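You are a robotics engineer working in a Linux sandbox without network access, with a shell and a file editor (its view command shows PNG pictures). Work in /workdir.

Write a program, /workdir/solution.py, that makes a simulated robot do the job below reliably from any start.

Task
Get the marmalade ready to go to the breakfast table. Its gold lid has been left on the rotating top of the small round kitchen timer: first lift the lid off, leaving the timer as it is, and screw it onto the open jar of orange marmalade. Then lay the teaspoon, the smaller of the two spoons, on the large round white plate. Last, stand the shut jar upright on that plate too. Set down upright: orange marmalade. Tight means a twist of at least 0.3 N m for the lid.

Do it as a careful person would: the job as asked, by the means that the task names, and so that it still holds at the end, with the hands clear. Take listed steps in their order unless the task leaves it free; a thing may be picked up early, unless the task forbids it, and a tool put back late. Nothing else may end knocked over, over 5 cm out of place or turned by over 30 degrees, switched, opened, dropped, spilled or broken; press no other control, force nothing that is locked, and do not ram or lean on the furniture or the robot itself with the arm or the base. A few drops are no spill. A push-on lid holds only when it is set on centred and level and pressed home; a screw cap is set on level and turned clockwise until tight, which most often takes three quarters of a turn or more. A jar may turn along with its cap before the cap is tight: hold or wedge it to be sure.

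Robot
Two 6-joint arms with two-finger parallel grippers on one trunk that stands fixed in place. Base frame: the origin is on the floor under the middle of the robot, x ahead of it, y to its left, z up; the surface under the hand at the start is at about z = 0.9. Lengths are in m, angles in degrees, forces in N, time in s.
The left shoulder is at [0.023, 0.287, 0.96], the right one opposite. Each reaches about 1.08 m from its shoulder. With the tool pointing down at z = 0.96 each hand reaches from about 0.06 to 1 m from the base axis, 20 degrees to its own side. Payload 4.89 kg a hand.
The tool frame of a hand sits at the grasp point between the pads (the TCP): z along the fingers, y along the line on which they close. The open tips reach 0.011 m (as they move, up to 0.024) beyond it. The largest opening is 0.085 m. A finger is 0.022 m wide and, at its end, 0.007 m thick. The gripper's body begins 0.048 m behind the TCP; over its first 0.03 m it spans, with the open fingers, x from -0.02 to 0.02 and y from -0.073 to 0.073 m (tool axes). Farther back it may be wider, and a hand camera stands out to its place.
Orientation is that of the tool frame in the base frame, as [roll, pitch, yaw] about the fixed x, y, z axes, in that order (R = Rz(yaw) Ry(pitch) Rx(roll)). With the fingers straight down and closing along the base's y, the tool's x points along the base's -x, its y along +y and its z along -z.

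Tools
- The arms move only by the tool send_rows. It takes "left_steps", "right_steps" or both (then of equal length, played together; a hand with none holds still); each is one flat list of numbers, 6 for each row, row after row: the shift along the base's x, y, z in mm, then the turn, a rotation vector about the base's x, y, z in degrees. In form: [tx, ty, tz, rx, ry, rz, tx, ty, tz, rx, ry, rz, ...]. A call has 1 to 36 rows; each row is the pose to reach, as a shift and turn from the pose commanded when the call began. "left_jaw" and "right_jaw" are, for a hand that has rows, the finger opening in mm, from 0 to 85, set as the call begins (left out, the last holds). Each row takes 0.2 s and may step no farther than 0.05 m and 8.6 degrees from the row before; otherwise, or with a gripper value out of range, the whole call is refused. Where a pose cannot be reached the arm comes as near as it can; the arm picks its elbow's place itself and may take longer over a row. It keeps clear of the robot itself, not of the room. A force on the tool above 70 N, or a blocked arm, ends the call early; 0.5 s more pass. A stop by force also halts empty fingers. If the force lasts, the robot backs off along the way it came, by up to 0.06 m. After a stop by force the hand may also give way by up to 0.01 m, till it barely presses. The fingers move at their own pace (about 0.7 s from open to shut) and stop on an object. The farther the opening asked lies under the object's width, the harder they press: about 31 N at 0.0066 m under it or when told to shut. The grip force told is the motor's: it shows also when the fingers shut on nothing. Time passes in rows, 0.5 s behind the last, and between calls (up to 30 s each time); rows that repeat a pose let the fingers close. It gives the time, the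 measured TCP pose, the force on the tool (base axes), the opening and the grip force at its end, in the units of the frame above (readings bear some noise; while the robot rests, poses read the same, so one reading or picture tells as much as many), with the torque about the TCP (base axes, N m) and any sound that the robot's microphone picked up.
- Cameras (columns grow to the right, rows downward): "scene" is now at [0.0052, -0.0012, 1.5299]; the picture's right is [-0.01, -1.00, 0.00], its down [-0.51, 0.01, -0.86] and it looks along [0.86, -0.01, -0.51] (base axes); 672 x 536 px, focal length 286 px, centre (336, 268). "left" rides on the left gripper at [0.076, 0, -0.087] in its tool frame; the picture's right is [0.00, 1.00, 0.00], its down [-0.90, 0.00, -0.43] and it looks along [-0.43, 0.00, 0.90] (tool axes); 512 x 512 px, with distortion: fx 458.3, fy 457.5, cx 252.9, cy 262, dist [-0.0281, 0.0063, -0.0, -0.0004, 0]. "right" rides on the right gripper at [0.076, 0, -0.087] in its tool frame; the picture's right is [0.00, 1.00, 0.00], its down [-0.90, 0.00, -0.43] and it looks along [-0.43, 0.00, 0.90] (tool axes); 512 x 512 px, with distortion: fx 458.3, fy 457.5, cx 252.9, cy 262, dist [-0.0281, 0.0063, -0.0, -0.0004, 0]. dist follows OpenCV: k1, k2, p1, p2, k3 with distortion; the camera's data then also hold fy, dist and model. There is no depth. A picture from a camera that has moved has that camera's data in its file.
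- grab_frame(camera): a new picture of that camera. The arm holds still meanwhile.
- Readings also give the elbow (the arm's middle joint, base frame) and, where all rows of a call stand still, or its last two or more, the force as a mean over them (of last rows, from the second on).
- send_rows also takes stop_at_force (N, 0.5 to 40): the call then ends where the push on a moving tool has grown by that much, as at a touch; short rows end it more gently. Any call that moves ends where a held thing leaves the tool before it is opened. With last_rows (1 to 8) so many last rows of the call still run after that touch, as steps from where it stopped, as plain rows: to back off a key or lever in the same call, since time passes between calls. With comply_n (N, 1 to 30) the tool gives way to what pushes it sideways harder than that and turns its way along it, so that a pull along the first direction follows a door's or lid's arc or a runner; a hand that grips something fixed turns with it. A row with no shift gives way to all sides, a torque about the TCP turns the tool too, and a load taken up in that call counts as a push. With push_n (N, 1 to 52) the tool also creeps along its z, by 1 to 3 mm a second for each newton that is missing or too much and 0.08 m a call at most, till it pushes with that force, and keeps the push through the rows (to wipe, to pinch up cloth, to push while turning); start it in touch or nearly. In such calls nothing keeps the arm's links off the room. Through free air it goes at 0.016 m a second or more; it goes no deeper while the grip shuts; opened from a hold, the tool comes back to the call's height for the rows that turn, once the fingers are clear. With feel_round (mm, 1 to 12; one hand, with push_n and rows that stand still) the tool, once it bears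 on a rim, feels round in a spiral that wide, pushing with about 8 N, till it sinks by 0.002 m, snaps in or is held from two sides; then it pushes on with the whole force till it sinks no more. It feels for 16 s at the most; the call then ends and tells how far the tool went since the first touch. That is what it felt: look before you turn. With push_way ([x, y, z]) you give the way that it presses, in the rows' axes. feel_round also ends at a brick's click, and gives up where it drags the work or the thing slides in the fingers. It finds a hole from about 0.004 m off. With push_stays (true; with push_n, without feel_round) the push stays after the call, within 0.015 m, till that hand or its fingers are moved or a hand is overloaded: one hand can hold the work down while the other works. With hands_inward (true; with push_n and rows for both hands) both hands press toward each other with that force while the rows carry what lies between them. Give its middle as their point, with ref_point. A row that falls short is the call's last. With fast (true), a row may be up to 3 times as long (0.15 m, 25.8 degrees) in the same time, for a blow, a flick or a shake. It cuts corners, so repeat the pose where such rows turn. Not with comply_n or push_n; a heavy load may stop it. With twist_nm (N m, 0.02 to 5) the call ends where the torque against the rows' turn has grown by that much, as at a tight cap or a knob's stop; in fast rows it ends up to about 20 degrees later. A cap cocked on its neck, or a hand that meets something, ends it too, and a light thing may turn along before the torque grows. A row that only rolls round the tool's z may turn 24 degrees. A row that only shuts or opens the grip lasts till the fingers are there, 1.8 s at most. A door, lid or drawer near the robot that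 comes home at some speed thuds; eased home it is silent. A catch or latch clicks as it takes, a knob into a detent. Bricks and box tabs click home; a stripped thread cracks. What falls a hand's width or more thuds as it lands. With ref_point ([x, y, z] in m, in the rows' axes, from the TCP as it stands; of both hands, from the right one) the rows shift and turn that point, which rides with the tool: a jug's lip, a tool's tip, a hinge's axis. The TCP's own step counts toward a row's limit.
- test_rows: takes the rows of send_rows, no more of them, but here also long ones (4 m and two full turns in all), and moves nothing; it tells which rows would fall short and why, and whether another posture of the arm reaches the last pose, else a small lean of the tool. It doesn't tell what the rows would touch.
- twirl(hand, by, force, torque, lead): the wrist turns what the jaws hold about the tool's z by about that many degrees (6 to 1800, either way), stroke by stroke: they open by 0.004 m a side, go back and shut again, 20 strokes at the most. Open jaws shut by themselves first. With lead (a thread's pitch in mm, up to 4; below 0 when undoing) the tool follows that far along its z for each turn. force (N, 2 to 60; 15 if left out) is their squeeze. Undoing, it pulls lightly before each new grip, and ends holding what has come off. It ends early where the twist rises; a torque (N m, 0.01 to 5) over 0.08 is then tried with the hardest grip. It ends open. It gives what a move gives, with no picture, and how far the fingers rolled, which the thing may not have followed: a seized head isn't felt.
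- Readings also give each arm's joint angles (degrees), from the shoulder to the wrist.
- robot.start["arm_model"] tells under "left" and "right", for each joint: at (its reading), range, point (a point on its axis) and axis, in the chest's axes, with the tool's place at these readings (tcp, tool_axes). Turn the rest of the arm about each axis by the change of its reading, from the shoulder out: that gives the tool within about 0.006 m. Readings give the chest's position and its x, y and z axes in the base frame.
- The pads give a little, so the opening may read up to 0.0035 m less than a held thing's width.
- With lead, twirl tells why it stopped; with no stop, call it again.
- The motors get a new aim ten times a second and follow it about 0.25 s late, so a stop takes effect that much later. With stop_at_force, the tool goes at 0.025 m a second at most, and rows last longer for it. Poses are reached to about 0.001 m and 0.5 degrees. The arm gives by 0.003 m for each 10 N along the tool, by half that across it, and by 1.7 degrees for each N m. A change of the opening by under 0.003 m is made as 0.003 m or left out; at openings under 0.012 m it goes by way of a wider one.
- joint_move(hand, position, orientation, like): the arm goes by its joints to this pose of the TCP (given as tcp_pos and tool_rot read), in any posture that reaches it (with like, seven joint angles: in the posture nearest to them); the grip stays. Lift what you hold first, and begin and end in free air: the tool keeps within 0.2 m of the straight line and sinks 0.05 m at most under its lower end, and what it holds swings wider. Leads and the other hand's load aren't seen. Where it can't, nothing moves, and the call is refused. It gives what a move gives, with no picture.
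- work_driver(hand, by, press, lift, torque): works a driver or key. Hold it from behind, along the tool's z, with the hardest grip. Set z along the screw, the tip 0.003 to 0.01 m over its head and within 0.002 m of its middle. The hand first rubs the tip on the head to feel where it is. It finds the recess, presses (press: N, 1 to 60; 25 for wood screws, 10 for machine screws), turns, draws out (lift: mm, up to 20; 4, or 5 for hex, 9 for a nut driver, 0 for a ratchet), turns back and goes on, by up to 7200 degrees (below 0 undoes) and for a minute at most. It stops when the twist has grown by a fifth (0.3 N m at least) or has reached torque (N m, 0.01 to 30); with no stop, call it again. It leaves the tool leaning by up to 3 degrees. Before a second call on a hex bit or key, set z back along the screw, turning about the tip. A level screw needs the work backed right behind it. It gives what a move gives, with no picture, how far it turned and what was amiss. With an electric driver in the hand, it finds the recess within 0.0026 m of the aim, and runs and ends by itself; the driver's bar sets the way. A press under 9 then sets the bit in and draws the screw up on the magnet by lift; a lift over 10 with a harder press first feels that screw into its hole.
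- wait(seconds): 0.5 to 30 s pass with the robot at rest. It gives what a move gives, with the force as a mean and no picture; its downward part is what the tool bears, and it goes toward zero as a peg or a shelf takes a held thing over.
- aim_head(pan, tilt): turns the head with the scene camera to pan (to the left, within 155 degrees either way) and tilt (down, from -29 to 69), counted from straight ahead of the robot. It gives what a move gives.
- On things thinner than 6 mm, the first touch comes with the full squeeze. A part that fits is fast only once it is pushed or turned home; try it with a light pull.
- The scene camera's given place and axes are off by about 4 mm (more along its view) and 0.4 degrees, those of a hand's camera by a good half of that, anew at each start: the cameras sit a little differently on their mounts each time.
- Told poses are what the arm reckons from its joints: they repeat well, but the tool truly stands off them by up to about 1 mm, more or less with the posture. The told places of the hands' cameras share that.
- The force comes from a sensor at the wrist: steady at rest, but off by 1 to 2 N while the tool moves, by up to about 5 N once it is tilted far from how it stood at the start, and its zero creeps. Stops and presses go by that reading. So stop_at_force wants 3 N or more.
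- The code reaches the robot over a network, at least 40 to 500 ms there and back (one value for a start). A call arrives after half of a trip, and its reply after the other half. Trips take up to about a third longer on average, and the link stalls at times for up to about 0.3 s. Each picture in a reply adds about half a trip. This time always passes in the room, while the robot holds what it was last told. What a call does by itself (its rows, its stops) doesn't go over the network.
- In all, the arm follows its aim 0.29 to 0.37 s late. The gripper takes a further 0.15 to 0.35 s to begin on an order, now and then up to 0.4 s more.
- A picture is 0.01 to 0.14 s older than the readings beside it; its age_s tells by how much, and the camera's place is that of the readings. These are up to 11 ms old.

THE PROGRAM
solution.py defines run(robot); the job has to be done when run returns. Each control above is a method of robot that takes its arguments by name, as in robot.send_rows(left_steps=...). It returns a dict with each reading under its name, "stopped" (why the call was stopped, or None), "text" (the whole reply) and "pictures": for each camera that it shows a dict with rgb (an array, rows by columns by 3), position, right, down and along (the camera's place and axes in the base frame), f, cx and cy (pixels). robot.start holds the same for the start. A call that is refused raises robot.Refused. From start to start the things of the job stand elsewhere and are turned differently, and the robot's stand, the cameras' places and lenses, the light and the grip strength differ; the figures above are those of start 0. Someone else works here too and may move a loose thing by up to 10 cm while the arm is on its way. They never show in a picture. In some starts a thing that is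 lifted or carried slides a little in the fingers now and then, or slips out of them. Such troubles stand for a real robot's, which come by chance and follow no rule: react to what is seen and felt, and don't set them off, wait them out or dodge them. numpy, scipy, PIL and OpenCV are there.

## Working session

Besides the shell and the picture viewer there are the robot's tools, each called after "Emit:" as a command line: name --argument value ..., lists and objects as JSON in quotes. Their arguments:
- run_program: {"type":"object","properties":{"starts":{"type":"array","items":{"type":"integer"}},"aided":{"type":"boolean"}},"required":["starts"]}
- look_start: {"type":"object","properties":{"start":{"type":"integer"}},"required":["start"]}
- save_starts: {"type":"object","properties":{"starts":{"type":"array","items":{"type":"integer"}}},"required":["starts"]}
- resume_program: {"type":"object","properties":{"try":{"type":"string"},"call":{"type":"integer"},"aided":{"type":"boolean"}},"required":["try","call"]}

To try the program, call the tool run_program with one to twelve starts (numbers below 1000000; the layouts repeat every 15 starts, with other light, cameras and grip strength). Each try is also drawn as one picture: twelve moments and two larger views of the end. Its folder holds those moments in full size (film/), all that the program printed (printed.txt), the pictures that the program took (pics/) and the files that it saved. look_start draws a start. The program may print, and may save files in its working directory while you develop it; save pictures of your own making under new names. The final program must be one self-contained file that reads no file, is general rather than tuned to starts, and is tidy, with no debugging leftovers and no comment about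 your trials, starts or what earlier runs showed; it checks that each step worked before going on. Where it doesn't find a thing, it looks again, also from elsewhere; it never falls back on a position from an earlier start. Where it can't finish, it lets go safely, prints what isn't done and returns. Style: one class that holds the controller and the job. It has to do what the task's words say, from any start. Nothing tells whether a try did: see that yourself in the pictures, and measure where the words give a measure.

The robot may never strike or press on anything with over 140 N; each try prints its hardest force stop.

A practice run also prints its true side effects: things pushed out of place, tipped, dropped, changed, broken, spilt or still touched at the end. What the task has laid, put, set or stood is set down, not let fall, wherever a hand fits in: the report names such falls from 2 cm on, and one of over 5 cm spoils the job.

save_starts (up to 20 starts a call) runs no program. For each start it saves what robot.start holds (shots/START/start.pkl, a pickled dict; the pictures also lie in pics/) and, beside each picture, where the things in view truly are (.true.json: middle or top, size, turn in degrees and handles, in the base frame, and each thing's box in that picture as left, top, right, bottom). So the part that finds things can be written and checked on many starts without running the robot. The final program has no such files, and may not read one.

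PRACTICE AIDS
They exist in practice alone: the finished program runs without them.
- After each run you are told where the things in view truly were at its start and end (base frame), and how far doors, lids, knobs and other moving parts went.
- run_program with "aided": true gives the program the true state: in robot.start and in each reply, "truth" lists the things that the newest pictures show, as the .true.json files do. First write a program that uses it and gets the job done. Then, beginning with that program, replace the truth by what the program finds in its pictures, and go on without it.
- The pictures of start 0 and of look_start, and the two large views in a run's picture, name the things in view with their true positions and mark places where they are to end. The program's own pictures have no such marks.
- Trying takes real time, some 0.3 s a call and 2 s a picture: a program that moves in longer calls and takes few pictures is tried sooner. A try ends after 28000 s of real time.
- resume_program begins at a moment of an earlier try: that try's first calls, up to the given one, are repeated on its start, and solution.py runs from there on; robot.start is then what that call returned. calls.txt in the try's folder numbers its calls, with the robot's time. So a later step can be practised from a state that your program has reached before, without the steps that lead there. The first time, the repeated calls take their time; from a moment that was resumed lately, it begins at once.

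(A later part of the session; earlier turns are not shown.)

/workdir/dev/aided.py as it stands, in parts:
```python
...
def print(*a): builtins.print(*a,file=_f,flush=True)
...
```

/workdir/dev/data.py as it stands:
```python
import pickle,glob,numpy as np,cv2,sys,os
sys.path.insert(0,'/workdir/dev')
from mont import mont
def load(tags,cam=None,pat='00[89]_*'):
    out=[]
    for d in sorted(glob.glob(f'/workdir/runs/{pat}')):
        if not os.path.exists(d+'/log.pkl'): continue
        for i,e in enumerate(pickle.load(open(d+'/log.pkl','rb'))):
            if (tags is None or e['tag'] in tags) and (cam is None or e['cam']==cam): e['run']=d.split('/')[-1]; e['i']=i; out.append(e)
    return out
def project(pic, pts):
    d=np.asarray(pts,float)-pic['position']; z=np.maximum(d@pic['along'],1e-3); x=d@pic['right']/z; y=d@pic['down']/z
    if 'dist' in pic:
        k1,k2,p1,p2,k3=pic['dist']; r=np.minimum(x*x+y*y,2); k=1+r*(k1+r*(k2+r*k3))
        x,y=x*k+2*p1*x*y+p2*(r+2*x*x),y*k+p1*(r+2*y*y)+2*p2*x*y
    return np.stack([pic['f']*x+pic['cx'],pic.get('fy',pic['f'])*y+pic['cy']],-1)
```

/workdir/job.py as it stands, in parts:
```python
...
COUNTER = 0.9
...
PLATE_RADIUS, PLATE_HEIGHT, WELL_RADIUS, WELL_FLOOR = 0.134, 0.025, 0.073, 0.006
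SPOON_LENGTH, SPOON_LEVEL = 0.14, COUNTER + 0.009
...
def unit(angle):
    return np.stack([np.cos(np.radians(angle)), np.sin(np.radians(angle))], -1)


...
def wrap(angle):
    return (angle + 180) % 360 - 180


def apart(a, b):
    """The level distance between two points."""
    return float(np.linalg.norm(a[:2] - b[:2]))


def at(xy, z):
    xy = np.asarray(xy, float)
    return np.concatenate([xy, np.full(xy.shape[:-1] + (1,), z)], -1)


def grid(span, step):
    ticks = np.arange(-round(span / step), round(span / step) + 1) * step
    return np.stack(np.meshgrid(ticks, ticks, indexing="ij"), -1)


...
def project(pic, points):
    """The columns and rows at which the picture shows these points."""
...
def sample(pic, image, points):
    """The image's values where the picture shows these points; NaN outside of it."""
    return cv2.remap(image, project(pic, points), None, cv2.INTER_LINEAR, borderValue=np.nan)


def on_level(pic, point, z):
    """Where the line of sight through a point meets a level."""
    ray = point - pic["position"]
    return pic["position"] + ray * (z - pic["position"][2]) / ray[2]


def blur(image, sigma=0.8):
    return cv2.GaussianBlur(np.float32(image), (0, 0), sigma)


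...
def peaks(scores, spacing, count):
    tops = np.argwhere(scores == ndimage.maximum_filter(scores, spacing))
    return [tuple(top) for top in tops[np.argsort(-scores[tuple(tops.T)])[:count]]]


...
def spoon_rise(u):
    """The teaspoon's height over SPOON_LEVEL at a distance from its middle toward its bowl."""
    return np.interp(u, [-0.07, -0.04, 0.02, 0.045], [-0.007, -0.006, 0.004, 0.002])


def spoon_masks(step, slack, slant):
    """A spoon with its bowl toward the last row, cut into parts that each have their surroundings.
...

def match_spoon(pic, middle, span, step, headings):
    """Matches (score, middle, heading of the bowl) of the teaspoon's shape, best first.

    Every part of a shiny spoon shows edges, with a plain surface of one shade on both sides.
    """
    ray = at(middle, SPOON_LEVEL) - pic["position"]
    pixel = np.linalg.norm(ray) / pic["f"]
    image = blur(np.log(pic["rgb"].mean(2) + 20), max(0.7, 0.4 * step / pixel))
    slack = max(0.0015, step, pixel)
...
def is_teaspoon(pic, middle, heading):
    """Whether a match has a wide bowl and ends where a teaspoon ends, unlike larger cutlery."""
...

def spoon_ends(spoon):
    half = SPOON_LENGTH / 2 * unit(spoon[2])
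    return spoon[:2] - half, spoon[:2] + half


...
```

```bash
cd /workdir && ls runs/035_start151 runs/035_start151/pics | head -80; cat dev/harness.py
```

```text
runs/035_start151:
calls.txt
film
film.png
log.pkl
pics
printed.txt
solution.py
trace.txt

runs/035_start151/pics:
000_left.json
000_left.png
000_right.json
000_right.png
000_scene.json
000_scene.png
005_scene.json
005_scene.png
007_left.json
007_left.png
010_scene.json
010_scene.png
013_right.json
013_right.png
014_scene.json
014_scene.png
017_scene.json
017_scene.png
020_right.json
020_right.png
023_right.json
023_right.png
029_right.json
029_right.png
043_scene.json
043_scene.png
046_right.json
046_right.png
047_scene.json
047_scene.png
049_right.json
049_right.png
052_right.json
052_right.png
058_right.json
058_right.png
071_scene.json
071_scene.png
073_right.json
073_right.png
074_scene.json
074_scene.png
076_right.json
076_right.png
079_scene.json
079_scene.png
081_right.json
081_right.png
084_right.json
084_right.png
086_right.json
086_right.png
089_right.json
089_right.png
091_scene.json
091_scene.png
093_right.json
093_right.png
094_scene.json
094_scene.png
096_right.json
096_right.png
099_right.json
099_right.png
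101_scene.json
101_scene.png
103_right.json
103_right.png
104_scene.json


# ======== dev harness ========
import pickle, sys, time, traceback, functools
_T = open('trace.txt', 'w')
def _p(*a): print(*a, file=_T, flush=True)
def _fmt(v):
    if isinstance(v, np.ndarray): return str(np.round(v, 4).tolist())
    if isinstance(v, dict): return 'pic'
    if isinstance(v, (tuple, list)): return '(' + ','.join(_fmt(x) for x in v) + ')'
    if isinstance(v, float): return f'{v:.4f}'
    return 'fn' if callable(v) else str(v)
_truth, _log, _depth = {}, [], [0]
class _Proxy:
    def __init__(s, r): s.r = r; s.start = r.start; s.Refused = r.Refused; s.note(r.start); s.n = 0; s.now = dict(r.start)
    def note(s, r):
        for x in r.get('truth') or []:
            if x['name'] in ('mug', 'dial') or 'drawer' in x['name'] or 'door' in x['name']: continue
            o = _truth.get(x['name'])
            if o and np.linalg.norm(np.subtract(o['centre'], x['centre'])) > 0.002 and x['name'] != 'dial': _p('      truth', x['name'], x['centre'], 'yaw', x.get('yaw'), 'tilt', x.get('tilt'))
            elif not o and x['name'] in ('orange marmalade jar', 'teaspoon', 'dinner plate', 'lid', 'spoon', 'fork'): _p('      truth0', x['name'], x['centre'], x.get('yaw'))
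            _truth[x['name']] = x
    def __getattr__(s, name):
        def call(**kw):
            r = getattr(s.r, name)(**kw); s.n += 1; s.note(r); s.now.update(r)
            if name == 'send_rows':
                h = 'left' if 'left_steps' in kw else 'right'
                ex = {k: v for k, v in kw.items() if not k.endswith('steps')}
                if r['stopped'] or 'short' in r['text'] or 'feel_round' in ex or ('push_n' in ex and r[h+'_moment'][2] > 0.15) or (ex and len(kw[h+'_steps']) == 6 and 'push_n' not in ex):
                    _p(f'    #{s.n} t{r["time"]} {h} {ex} tcp', r[h+'_tcp_pos'], 'w', r[h+'_grip_width'], 'F', r[h+'_contact_force'], 'Mz', r[h+'_moment'][2], 'STOP ' + r['stopped'].replace('the force on the tool changed by as much as was asked', 'TOUCH').split(';')[0] if r['stopped'] else '', [l for l in r['text'].split('\n') if 'short' in l or 'feel' in l or 'sound' in l.lower() or 'felt' in l] or '')
                elif 'sound' in r['text'].lower() or 'microphone' in r['text'].lower(): _p(f'    #{s.n}', [l for l in r['text'].split('\n') if 'sound' in l.lower() or 'microphone' in l.lower()])
            if name == 'grab_frame':
                tag = '<'.join(f.name for f in traceback.extract_stack()[::-1] if f.name not in ('call', 'snap', 'inner', 'persist', 'run', '<lambda>', 'places', '<listcomp>'))
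                tag = '<'.join(tag.split('<')[:3])
                _log.append(dict(tag=tag, shift=_jobs[0].camera_shift['left'].copy(), n=s.n, cam=kw['camera'], pic=r['pictures'][kw['camera']], truth=dict(_truth), now={k: v for k, v in s.now.items() if k not in ('pictures', 'truth', 'arm_model', 'text')}))
            return r
        return call
def _wrap(owner, name, setter):
    f = owner[name] if isinstance(owner, dict) else getattr(owner, name)
    def inner(*a, **k):
        v = f(*a, **k); _p(f'#{_px[0].n} pic{len(_log)-1} {name}', '->', _fmt(v)); return v
    setter(name, inner)
_px = [None]
for _n in ('spot_mouth', 'spot_lid', 'fit_jar', 'spot_plate', 'spot_spoon', 'find_spoons', 'jar_slid'): _wrap(globals(), _n, globals().__setitem__)
for _n in ('pinpoint', 'still_there', 'hold_jar', 'set_lid_on', 'tighten_lid', 'spoon_step', 'pick_spoon', 'jar_step', 'pick_jar', 'find_jar', 'jar_spot', 'move_jar_aside', 'plate_moved', 'bring_jar_back', 'set_on_plate', 'carry_jar', 'lift_jar'):
    _wrap(MarmaladeJob, _n, lambda n, f: setattr(MarmaladeJob, n, f))
_fa = fit_arcs
def fit_arcs(*a, **k):
    v = _fa(*a, **k); print(f'{v[1]:.2f}', end=' ', file=_T); return v
_jobs = []
_init = MarmaladeJob.__init__
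def _i2(self, r): _init(self, r); _jobs.append(self)
MarmaladeJob.__init__ = _i2
def _main(robot): MarmaladeJob(robot).run()
def run(robot):
    _px[0] = _Proxy(robot)
    try: _main(_px[0])
    finally: pickle.dump(_log, open('log.pkl', 'wb'))
```

```bash
cd /workdir && grep -h "right {'right_jaw': 0}" runs/0{13,14,15,29,34,35}_*/trace.txt | sed -E 's/.* w ([0-9.-]+) .*/\1/' | sort -n | uniq -c | head -60; sed -n 1,75p runs/035_start157/trace.txt | cut -c1-200
```

```text
     23 0.0
      1 0.0027
      1 0.0029
      2 0.006
      1 0.0063
      1 0.0065
      1 0.0066
     15 0.0067
     22 0.0068
      2 0.0069
      4 0.0071
     11 0.0072
     11 0.0073
      1 0.0084
      1 0.0687
      4 0.0688
      3 0.0689
      1 0.0692
      2 0.0699
      5 0.07
      1 0.0701
      2 0.0703
      1 0.0705
      3 0.0707
      3 0.0711
      6 0.0712
      6 0.0713
      truth0 orange marmalade jar [0.471, 0.079, 0.951] 73.0
      truth0 teaspoon [0.481, -0.085, 0.907] 40.0
      truth0 dinner plate [0.717, -0.017, 0.912] 87.0
      truth0 lid [0.609, 0.324, 0.964] 60.0
      truth0 spoon [0.755, 0.435, 0.909] -16.0
0.68 #6 pic1 spot_mouth -> [0.4746, 0.0802, 1.003]
0.76 0.76 0.24 0.18 #8 pic2 spot_plate -> [0.7209, -0.0125]
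0.30 0.30 0.02 0.02 #10 pic3 spot_plate -> [0.7184, -0.02]
0.76 0.76 0.12 0.12 #11 pic4 spot_plate -> [0.7209, -0.0125]
#11 pic4 plate_moved -> False
#13 pic5 find_spoons -> ((1.2586,[0.4848, -0.0842],40.0000),(0.6907,[0.329, 0.0025],6.0000))
#15 pic6 find_spoons -> ((1.1939,[0.4841, -0.0872],40.0000))
#15 pic6 spot_spoon -> [0.4841, -0.0872, 40.0]
#17 pic7 find_spoons -> ((1.2106,[0.4841, -0.0872],39.0000))
#17 pic7 spot_spoon -> [0.4841, -0.0872, 39.0]
      truth teaspoon [0.531, -0.075, 0.907] yaw 37.0 tilt 18
    #20 t52.2 right {'stop_at_force': 4} tcp [0.4781, -0.0922, 0.9277] w 0.0304 F [0.1, -0.5, 1.4] Mz 0.01 STOP stopped in row 8 (right hand): TOUCH 
CLOSE -0.28
#22 pic8 pick_spoon -> False
#22 pic8 spoon_step -> False
0.76 0.76 0.24 0.19 #26 pic9 spot_plate -> [0.7209, -0.0125]
0.30 0.30 0.02 0.02 #28 pic10 spot_plate -> [0.7184, -0.02]
0.76 0.76 0.12 0.12 #29 pic11 spot_plate -> [0.7209, -0.0125]
#29 pic11 plate_moved -> False
#31 pic12 find_spoons -> ((0.7800,[0.5371, -0.0728],35.0000))
#31 pic12 spot_spoon -> [0.5371, -0.0728, 35.0]
#33 pic13 find_spoons -> ((0.9369,[0.5365, -0.0731],36.0000))
#33 pic13 spot_spoon -> [0.5365, -0.0731, 36.0]
    #36 t90.4 right {'stop_at_force': 4} tcp [0.5298, -0.0779, 0.9242] w 0.0296 F [-0.1, -0.7, 0.8] Mz 0.02 STOP stopped in row 8 (right hand): TOUCH 
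CLOSE 0.36
      truth teaspoon [0.532, -0.076, 0.907] yaw 38.0 tilt 15
    #39 t93.8 right {'right_jaw': 0} tcp [0.5297, -0.0778, 0.9252] w 0.0068 F [0.2, -0.4, 0.0] Mz 0.01  
#39 pic14 pick_spoon -> True
      truth teaspoon [0.531, -0.075, 0.947] yaw 45.0 tilt 95
      truth teaspoon [0.535, -0.073, 0.948] yaw 39.0 tilt 96
      truth dinner plate [0.729, -0.014, 0.912] yaw 93.0 tilt 0
    #41 t96.8 right {'stop_at_force': 6} tcp [0.5334, -0.0763, 0.9673] w 0.0032 F [0.3, 0.0, 0.3] Mz 0.01 STOP stopped in row 3 (right hand): TOUCH 
#41 pic14 spoon_step -> False
      truth teaspoon [0.535, -0.073, 0.927] yaw 39.0 tilt 96
    #42 t100.1 right {'stop_at_force': 4} tcp [0.5336, -0.0763, 0.9456] w 0.0032 F [0.2, 0.0, 0.8] Mz 0.0 STOP stopped in row 13 (right hand): TOUCH 
      truth teaspoon [0.523, -0.069, 0.907] yaw 48.0 tilt 5
    #43 t101.7 right {'right_jaw': 30} tcp [0.5336, -0.0763, 0.9456] w 0.03 F [0.1, -0.3, 0.3] Mz 0.01  
0.76 0.76 0.24 0.18 #47 pic15 spot_plate -> [0.7333, -0.01]
0.30 0.30 0.02 0.02 #49 pic16 spot_plate -> [0.73, -0.0166]
0.76 0.76 0.13 0.13 #50 pic17 spot_plate -> [0.7333, -0.01]
#50 pic17 plate_moved -> False
#52 pic18 find_spoons -> ((1.1662,[0.5264, -0.0711],47.0000))
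#52 pic18 spot_spoon -> [0.5264, -0.0711, 47.0]
#54 pic19 find_spoons -> ((1.2691,[0.5269, -0.0707],47.0000))
#54 pic19 spot_spoon -> [0.5269, -0.0707, 47.0]
    #57 t136.9 right {'stop_at_force': 4} tcp [0.5216, -0.077, 0.924] w 0.0304 F [0.4, -0.2, 0.8] Mz 0.02 STOP stopped in row 9 (right hand): TOUCH 
CLOSE 0.43
      truth teaspoon [0.526, -0.072, 0.907] yaw 50.0 tilt 19
    #60 t140.2 right {'right_jaw': 0} tcp [0.5216, -0.077, 0.9249] w 0.0068 F [0.3, -0.6, 0.5] Mz 0.02  
#60 pic20 pick_spoon -> True
      truth teaspoon [0.526, -0.072, 0.948] yaw 50.0 tilt 19
      truth teaspoon [0.63, -0.064, 0.948] yaw -36.0 tilt 20
      truth teaspoon [0.635, -0.052, 0.923] yaw -16.0 tilt 11
    #64 t150.5 right {'right_jaw': 0} tcp [0.623, -0.0598, 0.9662] w 0.0 F [-0.1, -0.9, 0.4] Mz 0.0  
DROP 0.115
#64 pic20 spoon_step -> False
    #65 t152.1 right {'right_jaw': 30} tcp [0.623, -0.0598, 0.9662] w 0.03 F [0.1, -0.8, 0.1] Mz 0.0  
0.76 0.76 0.24 0.19 #69 pic21 spot_plate -> [0.7333, -0.01]
0.30 0.30 0.02 0.02 #71 pic22 spot_plate -> [0.7301, -0.0167]
0.76 0.76 0.13 0.13 #72 pic23 spot_plate -> [0.7333, -0.0092]
#72 pic23 plate_moved -> False
#74 pic24 find_spoons -> ((0.6792,[0.6015, 0.0107],252.0000))
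#74 pic24 spot_spoon -> [0.6015, 0.0107, 252.0]
#76 pic25 find_spoons -> ((0.7236,[0.6025, 0.0136],249.0000))
#76 pic25 spot_spoon -> [0.6025, 0.0136, 249.0]
#78 pic26 find_spoons -> ()
#78 pic26 spot_spoon -> None
#78 pic26 pick_spoon -> False
#78 pic26 spoon_step -> False
0.76 0.76 0.23 0.19 #80 pic27 spot_plate -> [0.7333, -0.01]
```

```bash
cd /workdir && cat > dev/rim_t.py <<'EOF'
import sys, pickle, numpy as np
sys.path.insert(0,'/workdir')
import job as J, cv2
out=[]
for run,idx,guess in [('035_start151',23,(0.6846,-0.0069)),('035_start157',26,(0.6025,0.0136)),('035_start148',30,(0.7131,-0.1149)),('035_start147',13,(0.8076,-0.0913))]:
    log=pickle.load(open(f'runs/{run}/log.pkl','rb'))
    e=log[idx]; print(run,e['tag'],{k:e['truth']['teaspoon'].get(k) for k in ('centre','yaw','tilt')}, e['truth']['dinner plate']['centre'])
    for dz in (0,0.007,0.014,0.021):
        pic=dict(e['pic']); pic['position']=np.array(pic['position'])-dz*J.UP
        m=J.match_spoon(pic,np.array(guess),0.02,0.003,range(0,360,5))[0]
        m=J.match_spoon(pic,m[1],0.008,0.0012,m[2]+np.arange(-4,5))[0]
        print('  ',dz,round(m[0],2),m[1].round(4),m[2],J.is_teaspoon(pic,m[1],m[2]))
    out.append(e['pic']['rgb'])
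cv2.imwrite('dev/rim.png',np.vstack([np.hstack(out[:2]),np.hstack(out[2:])])[...,::-1])
EOF
python3 dev/rim_t.py
```

```text
035_start151 pick_spoon<spoon_step<lay_spoon {'centre': [0.717, -0.062, 0.922], 'yaw': -30.0, 'tilt': 24} [0.807, 0.04, 0.912]
   0 0.56 [0.6801 0.0046] 281.0 True
   0.007 0.58 [0.6772 0.0099] 276.0 True
   0.014 0.58 [0.6777 0.0051] 276.0 True
   0.021 0.59 [0.679  0.0035] 276.0 True
035_start157 pick_spoon<spoon_step<lay_spoon {'centre': [0.635, -0.052, 0.923], 'yaw': -16.0, 'tilt': 11} [0.729, -0.014, 0.912]
   0 0.48 [0.6011 0.0148] 251.0 False
   0.007 0.48 [0.601  0.0148] 250.0 True
   0.014 0.46 [0.6015 0.0146] 249.0 False
   0.021 0.45 [0.6016 0.0148] 248.0 False
035_start148 pick_spoon<spoon_step<lay_spoon {'centre': [0.71, -0.111, 0.907], 'yaw': 138.0, 'tilt': 5} [0.8, 0.01, 0.912]
   0 0.2 [ 0.7359 -0.1136] 158.0 False
   0.007 0.22 [ 0.7303 -0.1115] 159.0 False
   0.014 0.34 [ 0.7168 -0.1026] 154.0 True
   0.021 0.35 [ 0.7168 -0.1026] 154.0 True
035_start147 pick_spoon<spoon_step<lay_spoon {'centre': [0.803, -0.1, 0.924], 'yaw': -72.0, 'tilt': 23} [0.852, 0.021, 0.912]
   0 0.91 [ 0.803  -0.0975] 287.0 False
   0.007 0.9 [ 0.8041 -0.0965] 288.0 False
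   0.014 0.86 [ 0.8037 -0.0948] 288.0 False
   0.021 0.8 [ 0.8036 -0.0927] 288.0 False
```

View /workdir/dev/rim.png

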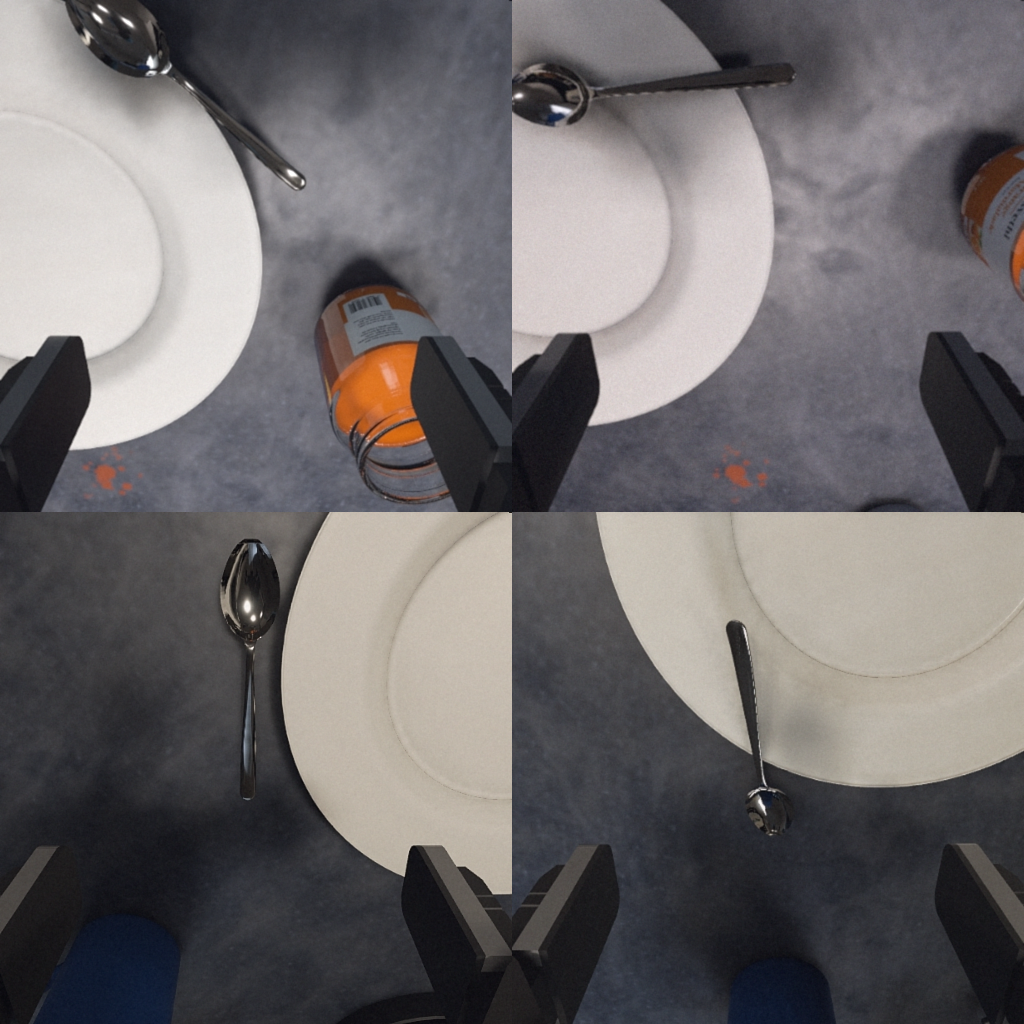

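```bash
cd /workdir && ls -t dev | head -30; nproc; ls runs | sed -E 's/_start.*//' | uniq -c | tail -25; grep -l "spot_spoon\|find_spoons" dev/*.py | head -20
```

```text
rim.png
rim_t.py
x11.py
e_it.py
job_v6.py
x10.py
x9.py
job_v5.py
x8.py
harness.py
e_fj2.py
e_fj.py
e_sl.py
m_sl.py
x7.py
x6.py
job_v4.py
fitjar.py
right.py
x5.py
e_plan.py
x4.py
e_j.py
x3.py
job_v3.py
sum.sh
e_sp3.py
job_v2.py
e_prof.py
e_pl.py
2
      1 011
      6 012
      8 013
     12 014
     12 015
      1 016
      1 017
      1 018
      1 019
      1 020
      1 021
      1 022
      1 023
      1 024
      1 025
      1 026
      6 027
      6 028
      6 029
      8 030
      6 031
      6 032
      6 033
      8 034
      6 035
dev/e_all.py
dev/e_it.py
dev/harness.py
dev/job_v2.py
dev/job_v3.py
dev/job_v4.py
dev/job_v5.py
dev/job_v6.py
dev/sp.py
dev/t6.py
dev/t8.py
dev/t9.py
dev/vis.py
dev/x1.py
```

```bash
cd /workdir && cat dev/e_it.py; cat dev/e_sp3.py | head -50; python3 - <<'EOF'
import pickle,glob,collections
c=collections.Counter()
for d in sorted(glob.glob('runs/0{13,14,15,29,34,35}_*'.replace('{13,14,15,29,34,35}','[13][345]'))+glob.glob('runs/029_*')):
    try: log=pickle.load(open(d+'/log.pkl','rb'))
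    except Exception as e: continue
    for e in log:
        c[(d[5:8],e['cam'],e['tag'])]+=1
for k,v in sorted(c.items()):
    if 'spoon' in k[2]: print(k,v)
EOF
```

```text
import sys,glob,pickle,re; sys.path.insert(0,'/workdir')
from job import *
from multiprocessing import Pool
def feats(pic, middle, heading):
    offsets = grid(0.095, 0.0006)
    u, sv = offsets[..., 0], offsets[..., 1]; v=abs(sv)
    axes = unit(np.array([heading, heading + 90]))
    places = np.dstack([middle + offsets @ axes, SPOON_LEVEL + spoon_rise(u)])
    flat = sample(pic, blur(np.log(pic["rgb"].mean(2) + 20), 0.7), places)
    edges = np.nan_to_num(np.minimum(3.3 * abs(np.gradient(flat)[1]), 0.35)) + 0.03
    F=[]
    for along,inner,outer in ((0.046,0.009,0.015),(-0.084,0,0.007),(0.084,0,0.012)):
        zone=abs(u-along)<0.008; b=zone&(abs(v-0.023)<0.005)
        F.append([edges[zone&(v>=inner)&(v<outer)].mean(),edges[b&(sv>0)].mean(),edges[b&(sv<0)].mean(),np.median(edges[b]),np.median(edges[zone&(v>=inner)&(v<outer)])])
    return F
def one(d):
    try: L=pickle.load(open(d+'/log.pkl','rb')); T=open(d+'/trace.txt').read()
    except Exception: return []
    out=[]
    for m in re.finditer(r'pic(\d+) find_spoons -> \((\(.*\))\)',T):
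        e=L[int(m[1])]
        if e['cam']=='scene' or 'teaspoon' not in e['truth']: continue
        p=e['pic']; p['position']=np.array(p['position'])
        for s,xy,h in eval('['+m[2]+']'):
            t=e['truth']['teaspoon']; dist=apart(np.array(xy),on_level(p,np.array(t['centre']),SPOON_LEVEL))
            lab=1 if dist<0.015 and abs(wrap(h-t['yaw']))<25 else (0 if dist>0.06 else -1)
            out.append((d[-12:],int(m[1]),lab,s,xy,feats(p,np.array(xy),h)))
    return out
if __name__=='__main__':
    with Pool(2) as P: R=sum(P.map(one,sorted(glob.glob('/workdir/runs/01[1-5]_*')+glob.glob('/workdir/runs/02[789]_*')+glob.glob('/workdir/runs/03[04]_*'))),[])
    pickle.dump(R,open('/tmp/it.pkl','wb'))
import sys; sys.path.insert(0,'/workdir/dev'); sys.path.insert(0,'/workdir')
from data import *
import job, job_v2, numpy as np
from multiprocessing import Pool
def f(e):
    pic=dict(e['pic']); pic['position']=np.array(pic['position'])
    t=e['truth']['teaspoon']; c=np.array(t['centre']); out=[]
    if np.linalg.norm(project(pic,c)-256)>150: return None
    for J in (job_v2,job):
        m=J.match_spoon(pic,c[:2],0.02,0.003,range(0,360,5))[0]
        s=J.match_spoon(pic,m[1],0.008,0.0012,m[2]+np.arange(-4,5))[0]
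        out+=[s[0],J.is_teaspoon(pic,s[1],s[2]),abs(job.wrap(s[2]-t['yaw'])),1000*job.apart(s[1],c)]
    return (c[2]>0.91)+(e['cam']=='left'),out
if __name__=='__main__':
    E=[e for e in load(None,None,'01[34]_*') if e['cam']!='scene' and (('spoon' in e['tag'] or 'stand_jar' in e['tag'] or 'jar_step' in e['tag']) and e['tag'].startswith('look'))]+load(['survey'])
    with Pool(2) as p: R=[r for r in p.map(f,E) if r]
    for k in (0,1,2):
        A=np.array([r[1] for r in R if r[0]==k],float); print(k,len(A))
        for o in (0,4): print('   score',np.round(np.percentile(A[:,o],[0,10,50]),2),'ok',A[:,o+1].mean().round(2),'ang',np.percentile(A[:,o+2],[50,90,100]),'pos',np.percentile(A[:,o+3],[50,90,100]).round(1))
('013', 'right', 'look<search<spoon_step') 21
('013', 'right', 'pick_spoon<spoon_step<lay_spoon') 20
('013', 'scene', 'overview<find_plate<spoon_step') 19
('013', 'scene', 'overview<search<spoon_step') 8
('013', 'scene', 'plate_shift<set_on_plate<carry_spoon') 24
('014', 'right', 'look<search<spoon_step') 32
('014', 'right', 'pick_spoon<spoon_step<lay_spoon') 30
('014', 'scene', 'overview<find_plate<spoon_step') 27
('014', 'scene', 'overview<search<spoon_step') 13
('014', 'scene', 'plate_shift<set_on_plate<carry_spoon') 24
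('015', 'left', 'look<search<find_spoon') 67
('015', 'right', 'look<search<find_spoon') 36
('015', 'right', 'pick_spoon<spoon_step<lay_spoon') 36
('015', 'scene', 'overview<find_plate<spoon_step') 31
('015', 'scene', 'overview<search<find_spoon') 15
('015', 'scene', 'plate_moved<find_plate<spoon_step') 31
('015', 'scene', 'plate_moved<set_on_plate<carry_spoon') 24
('029', 'left', 'look<search<find_spoon') 12
('029', 'right', 'look<search<find_spoon') 19
('029', 'right', 'pick_spoon<spoon_step<lay_spoon') 18
('029', 'scene', 'overview<find_plate<spoon_step') 15
('029', 'scene', 'overview<search<find_spoon') 6
('029', 'scene', 'plate_moved<find_plate<spoon_step') 15
('034', 'right', 'look<search<find_spoon') 368
('034', 'right', 'pick_spoon<spoon_step<lay_spoon') 63
('034', 'scene', 'overview<find_plate<spoon_step') 47
('034', 'scene', 'overview<search<find_spoon') 45
('034', 'scene', 'plate_moved<find_plate<spoon_step') 47
('035', 'right', 'look<search<find_spoon') 288
('035', 'right', 'pick_spoon<spoon_step<lay_spoon') 58
('035', 'scene', 'overview<find_plate<spoon_step') 46
('035', 'scene', 'overview<search<find_spoon') 30
('035', 'scene', 'plate_moved<find_plate<spoon_step') 46
```

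```bash
cd /workdir && cp job.py dev/job_v7.py && python3 - <<'EOF'
s=open('job.py').read()
a=s.index('def match_spoon('); b=s.index('def spoon_ends(')
new='''def shade_slopes(pic, sigma, places, plate):
    """The slopes of the picture's shade over a grid of places, without those of the plate's rim."""
    flat = sample(pic, blur(np.log(pic["rgb"].mean(2) + 20), sigma), places)
    from_plate = np.linalg.norm(on_level(pic, places, COUNTER + PLATE_HEIGHT)[..., :2] - plate, axis=-1)
    return np.gradient(flat) * (abs(from_plate - PLATE_RADIUS) > BAND)


def match_spoon(pic, middle, span, step, headings, plate):
    """Matches (score, middle, heading of the bowl) of the teaspoon's shape, best first.

    Every part of a shiny spoon shows edges, with a plain surface of one shade on both sides.
    """
    ray = at(middle, SPOON_LEVEL) - pic["position"]
    pixel = np.linalg.norm(ray) / pic["f"]
    slack = max(0.0015, step, pixel)
    counts = 2 * (np.array(spoon_masks(step, slack, 0)[1].shape) + 2 * round(span / step))
    ticks = [(np.arange(count) - (count - 1) / 2) * step / 2 for count in counts]
    offsets = np.stack(np.meshgrid(*ticks, indexing="ij"), -1)
    image = shade(pic, max(0.7, 0.4 * step / pixel))

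    def mean(field, mask):
        halved = cv2.resize(np.float32(field), None, fx=0.5, fy=0.5, interpolation=cv2.INTER_AREA)
        return cv2.matchTemplate(halved, mask, cv2.TM_CCORR)

    matches = []
    for heading in headings:
        axes = unit(np.array([heading, heading + 90]))
        parts, lopsided = spoon_masks(step, slack, ray[:2] @ axes[1] / abs(ray[2]))
        slopes = slopes_at(pic, image, at(middle + offsets @ axes, SPOON_LEVEL), plate)
        along, across = np.nan_to_num(np.minimum(abs(slopes) * 4 * max(pixel, 0.001) / step, 0.35), nan=0.17)
        any_edge, long_edge = np.hypot(along, across), np.maximum(across - along / 2, 0)
        ratios = np.sort([np.log((mean(long_edge if handle else any_edge, part) + 0.03)
                                 / (mean(across if handle else any_edge, around) + 0.03))
                          for handle, part, around in parts], 0)
        uneven = abs(mean(np.nancumsum(slopes[1], 1), lopsided))
        scores = (ratios.mean(0) + ratios[:2].mean(0) - uneven) / 2
        matches += [(float(scores[top]), middle + grid(span, step)[top] @ axes, float(heading))
                    for top in peaks(scores, 15, 2)]
    return sorted(matches, key=lambda match: -match[0])


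def find_spoons(pic, middle, span, plate, count=3):
    """Good matches of the teaspoon's shape at different places, best first."""
    found = []
    for _, place, heading in match_spoon(pic, middle, span, 0.003, range(0, 360, 5), plate):
        if len(found) < count and all(apart(place, match[1]) > 0.05 for match in found):
            found.append(match_spoon(pic, place, 0.008, 0.0012, heading + np.arange(-4, 5), plate)[0])
    return sorted((match for match in found if match[0] > 0.6), key=lambda match: -match[0])


def is_teaspoon(pic, middle, heading, plate):
    """Whether a match has a wide bowl and ends where a teaspoon ends, unlike larger cutlery."""
    offsets = grid(0.095, 0.0006)
    u, v = np.moveaxis(offsets, -1, 0)
    axes = unit(np.array([heading, heading + 90]))
    places = np.dstack([middle + offsets @ axes, SPOON_LEVEL + spoon_rise(u)])
    edges = np.nan_to_num(np.minimum(3.3 * abs(slopes_at(pic, shade(pic, 0.7), places, plate)[1]), 0.35)) + 0.03

    def stands_out(along, inner, outer, combine):
        zone = abs(u - along) < 0.008
        beside = combine([edges[zone & (abs(v - side) < 0.005)].mean() for side in (-0.023, 0.023)])
        return max(np.log(edges[zone & (abs(v) >= inner) & (abs(v) < outer)].mean() / beside), 0)

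    overhang = stands_out(-0.084, 0, 0.007, np.mean) + stands_out(0.084, 0, 0.012, np.mean)
    return stands_out(0.046, 0.009, 0.015, np.min) - overhang > 0.55


def spot_spoon(pic, near, span, plate):
    """The teaspoon's middle and the heading of its bowl, as (x, y, heading), or None."""
    for _, middle, heading in find_spoons(pic, near, span, plate):
        if is_teaspoon(pic, middle, heading, plate):
            return np.append(middle, heading)
    return None


'''
a0=new.index('def shade_slopes'); a1=new.index('def match_spoon')
new='''BAND = 0.005
def shade(pic, sigma):
    return blur(np.log(pic["rgb"].mean(2) + 20), sigma)


def slopes_at(pic, image, places, plate):
    """The image's slopes over a grid of places, without those of the plate's rim."""
    from_plate = np.linalg.norm(on_level(pic, places, COUNTER + PLATE_HEIGHT)[..., :2] - plate, axis=-1)
    return np.array(np.gradient(sample(pic, image, places))) * (abs(from_plate - PLATE_RADIUS) > BAND)


'''+new[a1:]
s=s[:a]+new+s[b:]
s=s.replace('''    return pic["position"] + ray * (z - pic["position"][2]) / ray[2]''','''    return pic["position"] + ray * (z - pic["position"][2]) / ray[..., 2:]''')
open('dev/job_rim.py','w').write(s)
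EOF
cat > dev/e_rim.py <<'EOF'
import sys,glob,pickle,time; sys.path.insert(0,'/workdir'); sys.path.insert(0,'/workdir/dev')
import numpy as np, cv2
cv2.setNumThreads(1)
import job_v7 as A, job_rim as B
from multiprocessing import Pool
def items(pats):
    seen=set()
    for d in sorted(sum([glob.glob('/workdir/runs/'+p) for p in pats],[])):
        try: L=pickle.load(open(d+'/log.pkl','rb'))
        except Exception: continue
        for i,e in enumerate(L):
            if e['cam']=='scene' or 'spoon' not in e['tag'] or 'teaspoon' not in e['truth']: continue
            p=e['pic']; p['position']=np.array(p['position'])
            if p['position'][2]<1.1: continue
            t=e['truth']['teaspoon']; c=np.array(t['centre']); pl=np.array(e['truth']['dinner plate']['centre'][:2])
            key=(d,tuple(np.round(p['position']/0.02)),tuple(np.round(c/0.005)))
            if key in seen: continue
            seen.add(key)
            ends=[A.at(c[:2]+s*0.075*A.unit(t['yaw']),c[2]) for s in (-1,1)]
            px=A.project(p,np.array(ends)); vis=bool(np.all(px>4) and np.all(px[:,0]<508) and np.all(px[:,1]<400))
            yield d[-12:],i,p,c,t['yaw'],t.get('tilt'),pl,vis
def one(it):
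    d,i,p,c,yaw,tilt,pl,vis=it
    tr=A.on_level(p,c,A.SPOON_LEVEL)[:2]
    out=[]
    for J,x in ((A,()),(B,(pl,))):
        m=J.match_spoon(p,tr,0.012,0.003,yaw+np.arange(-15,16,5),*x)[0]
        m=J.match_spoon(p,m[1],0.008,0.0012,m[2]+np.arange(-4,5),*x)[0]
        out+=[m[0],J.is_teaspoon(p,m[1],m[2],*x),1000*A.apart(m[1],tr),abs(A.wrap(m[2]-yaw))]
    gap=min(abs(A.apart(c[:2]+s*A.unit(yaw),pl)-0.134) for s in np.linspace(-.07,.07,15))
    return d,i,gap,c[2],tilt,out
if __name__=='__main__':
    I=[it for it in items(['01[345]_*','029_*','03[45]_*']) if it[-1]]
    print(len(I))
    with Pool(2) as P: R=P.map(one,I)
    pickle.dump(R,open('/tmp/rim.pkl','wb'))
    for name,sel in (('far',lambda r:r[2]>0.03),('near counter',lambda r:r[2]<=0.03 and r[3]<0.91),('near on',lambda r:r[2]<=0.03 and r[3]>=0.91)):
        X=np.array([r[-1] for r in R if sel(r)],float); print(name,len(X))
        for o in (0,4): print('   ',np.percentile(X[:,o],[0,10,25,50]).round(2),'score ok',(X[:,o]>.6).mean().round(2),'both',((X[:,o]>.6)&(X[:,o+1]>0)).mean().round(2),'pos',np.percentile(X[:,o+2],[50,90]).round(1),'ang',np.percentile(X[:,o+3],[50,90]))
EOF
time python3 dev/e_rim.py
```

```text
358
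far 230
    [-0.33  0.83  1.02  1.16] score ok 0.94 both 0.94 pos [3.1 5.5] ang [1. 2.]
    [-0.22  0.84  1.03  1.17] score ok 0.94 both 0.94 pos [3.  5.5] ang [1. 2.]
near counter 81
    [0.23 0.31 0.57 0.81] score ok 0.7 both 0.67 pos [3.5 7.6] ang [2. 3.]
    [0.03 0.31 0.64 0.92] score ok 0.78 both 0.74 pos [3.3 7.7] ang [2. 3.]
near on 47
    [0.2  0.32 0.49 0.67] score ok 0.62 both 0.51 pos [3.  5.9] ang [2. 4.]
    [0.33 0.51 0.61 0.85] score ok 0.77 both 0.74 pos [3.8 9.7] ang [2.  8.4]
real	1m23.153s
user	2m39.083s
sys	0m1.706s
```

```bash
cd /workdir && cat > dev/e_rim2.py <<'EOF'
import sys,pickle; sys.path.insert(0,'/workdir/dev')
import numpy as np, cv2, job_rim as B
R=pickle.load(open('/tmp/rim.pkl','rb'))
bad=[r for r in R if not (r[-1][4]>.6 and r[-1][5])]
T=[];cache={}
for d,i,gap,z,tilt,o in bad:
    if d not in cache: cache={d:pickle.load(open('/workdir/runs/'+d+'/log.pkl' if d[0]=='0' else '/workdir/runs/'+d.split('/')[-1]+'/log.pkl','rb'))}
    e=cache[d][i]; p=e['pic']; p['position']=np.array(p['position']); c=np.array(e['truth']['teaspoon']['centre']); yaw=e['truth']['teaspoon']['yaw']
    ax=B.unit(np.array([yaw,yaw+90])); g=B.grid(0.09,0.001)[:,35:-35]
    px=B.project(p,B.at(c[:2]+g@ax,c[2])); im=cv2.remap(p['rgb'],px,None,cv2.INTER_LINEAR).copy()
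    cv2.putText(im,f'{d.split("/")[-1][1:3]}.{d[-3:]}.{i}',(2,10),0,0.35,(255,255,0)); cv2.putText(im,f'{o[0]:.2f}{"T" if o[1] else "F"} {o[4]:.2f}{"T" if o[5] else "F"}',(2,175),0,0.4,(0,255,0))
    T.append(im)
while len(T)%12: T.append(0*T[0])
cv2.imwrite('dev/rim.png',np.vstack([np.hstack(T[k:k+12]) for k in range(0,len(T),12)])[...,::-1])
EOF
python3 dev/e_rim2.py
```

```text
(no output)
```

View /workdir/dev/rim.png

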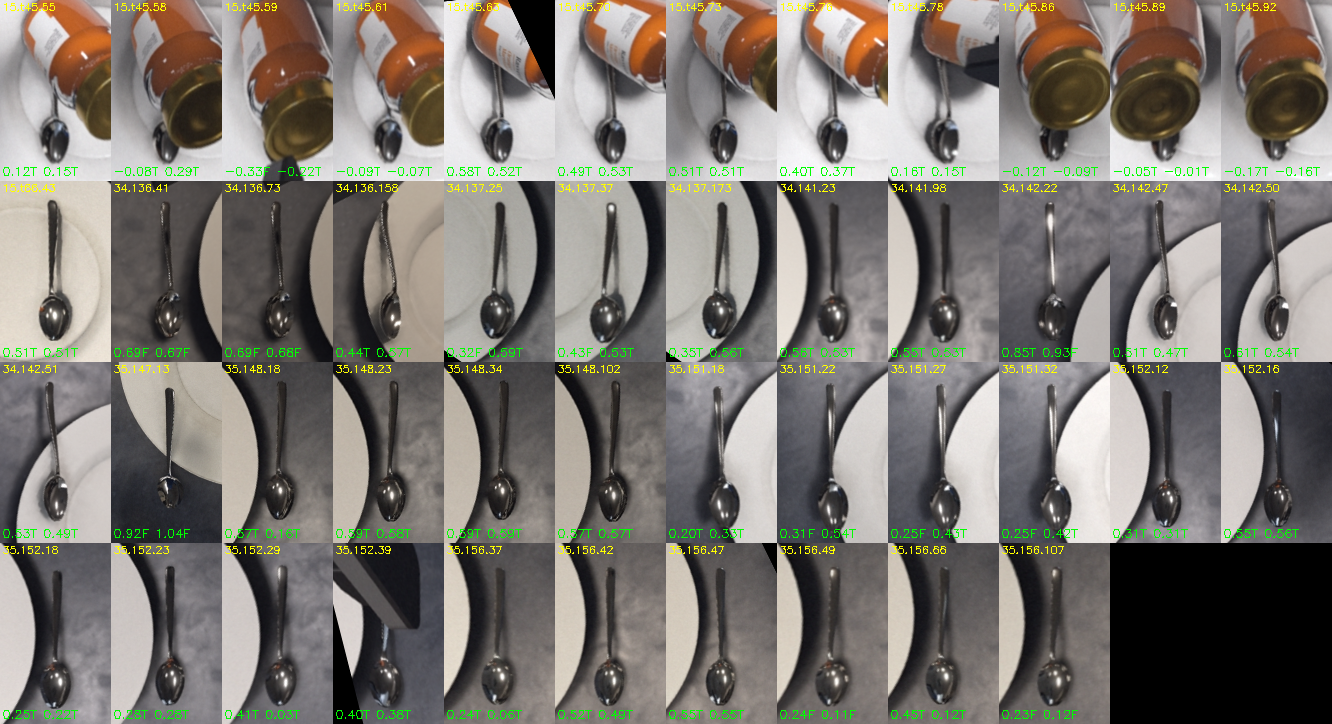

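```bash
cd /workdir && sed -e 's/match\[0\] > 0.6)/match[0] > 0.3)/' dev/job_v7.py > dev/job_a.py && sed -e 's/match\[0\] > 0.6)/match[0] > 0.3)/' -e 's/uneven = abs(mean(np.nancumsum(slopes\[1\], 1), lopsided))/uneven = np.minimum(abs(mean(np.nancumsum(slopes[1], 1), lopsided)), 0.3)/' dev/job_rim.py > dev/job_b.py && cat > dev/e_rim3.py <<'EOF'
import sys,glob,pickle,time; sys.path.insert(0,'/workdir'); sys.path.insert(0,'/workdir/dev')
import numpy as np, cv2
cv2.setNumThreads(1)
import job_a as A, job_b as B
from e_rim import items
from multiprocessing import Pool
def one(it):
    d,i,p,c,yaw,tilt,pl,vis=it
    tr=A.on_level(p,c,A.SPOON_LEVEL)[:2]
    ax=np.array([p['right'],p['down'],p['along']]); ray=ax.T@np.array([0,-0.13,1]); mid=A.on_level(p,p['position']+ray,0.9)[:2]
    out=[]
    for J,x in ((A,()),(B,(pl,))):
        o=[]
        for s,xy,h in J.find_spoons(p,mid,0.14,*x):
            dist=A.apart(xy,tr); lab=1 if dist<0.015 and abs(A.wrap(h-yaw))<25 else (0 if dist>0.06 else -1)
            o.append((lab,s,J.is_teaspoon(p,xy,h,*x),xy,h))
        out.append(o)
    gap=min(abs(A.apart(c[:2]+s*A.unit(yaw),pl)-0.134) for s in np.linspace(-.07,.07,15))
    return d,i,gap,c[2],vis and abs(tr-mid).max()<0.14,out
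if __name__=='__main__':
    I=list(items(['03[45]_*'])); print(len(I),flush=True)
    with Pool(2) as P: R=P.map(one,I)
    pickle.dump(R,open('/tmp/rim3.pkl','wb'))
    for k in (0,1):
        for th in (0.4,0.45,0.5,0.55,0.6):
            first=[next((m[0] for m in r[-1][k] if m[1]>th and m[2]),None) for r in R]
            print(k,th,'TP near',sum(f==1 for f,r in zip(first,R) if r[4] and r[2]<=.03),'/',sum(r[4] and r[2]<=.03 for r in R),'FP',first.count(0),'half',first.count(-1))
EOF
time python3 dev/e_rim3.py
```

```text
339
0 0.4 TP near 69 / 121 FP 35 half 5
0 0.45 TP near 69 / 121 FP 22 half 5
0 0.5 TP near 67 / 121 FP 13 half 3
0 0.55 TP near 66 / 121 FP 10 half 3
0 0.6 TP near 61 / 121 FP 8 half 2
1 0.4 TP near 94 / 121 FP 39 half 7
1 0.45 TP near 93 / 121 FP 25 half 4
1 0.5 TP near 93 / 121 FP 14 half 3
1 0.55 TP near 92 / 121 FP 9 half 2
1 0.6 TP near 87 / 121 FP 4 half 2
real	6m9.621s
user	12m2.431s
sys	0m0.960s
```

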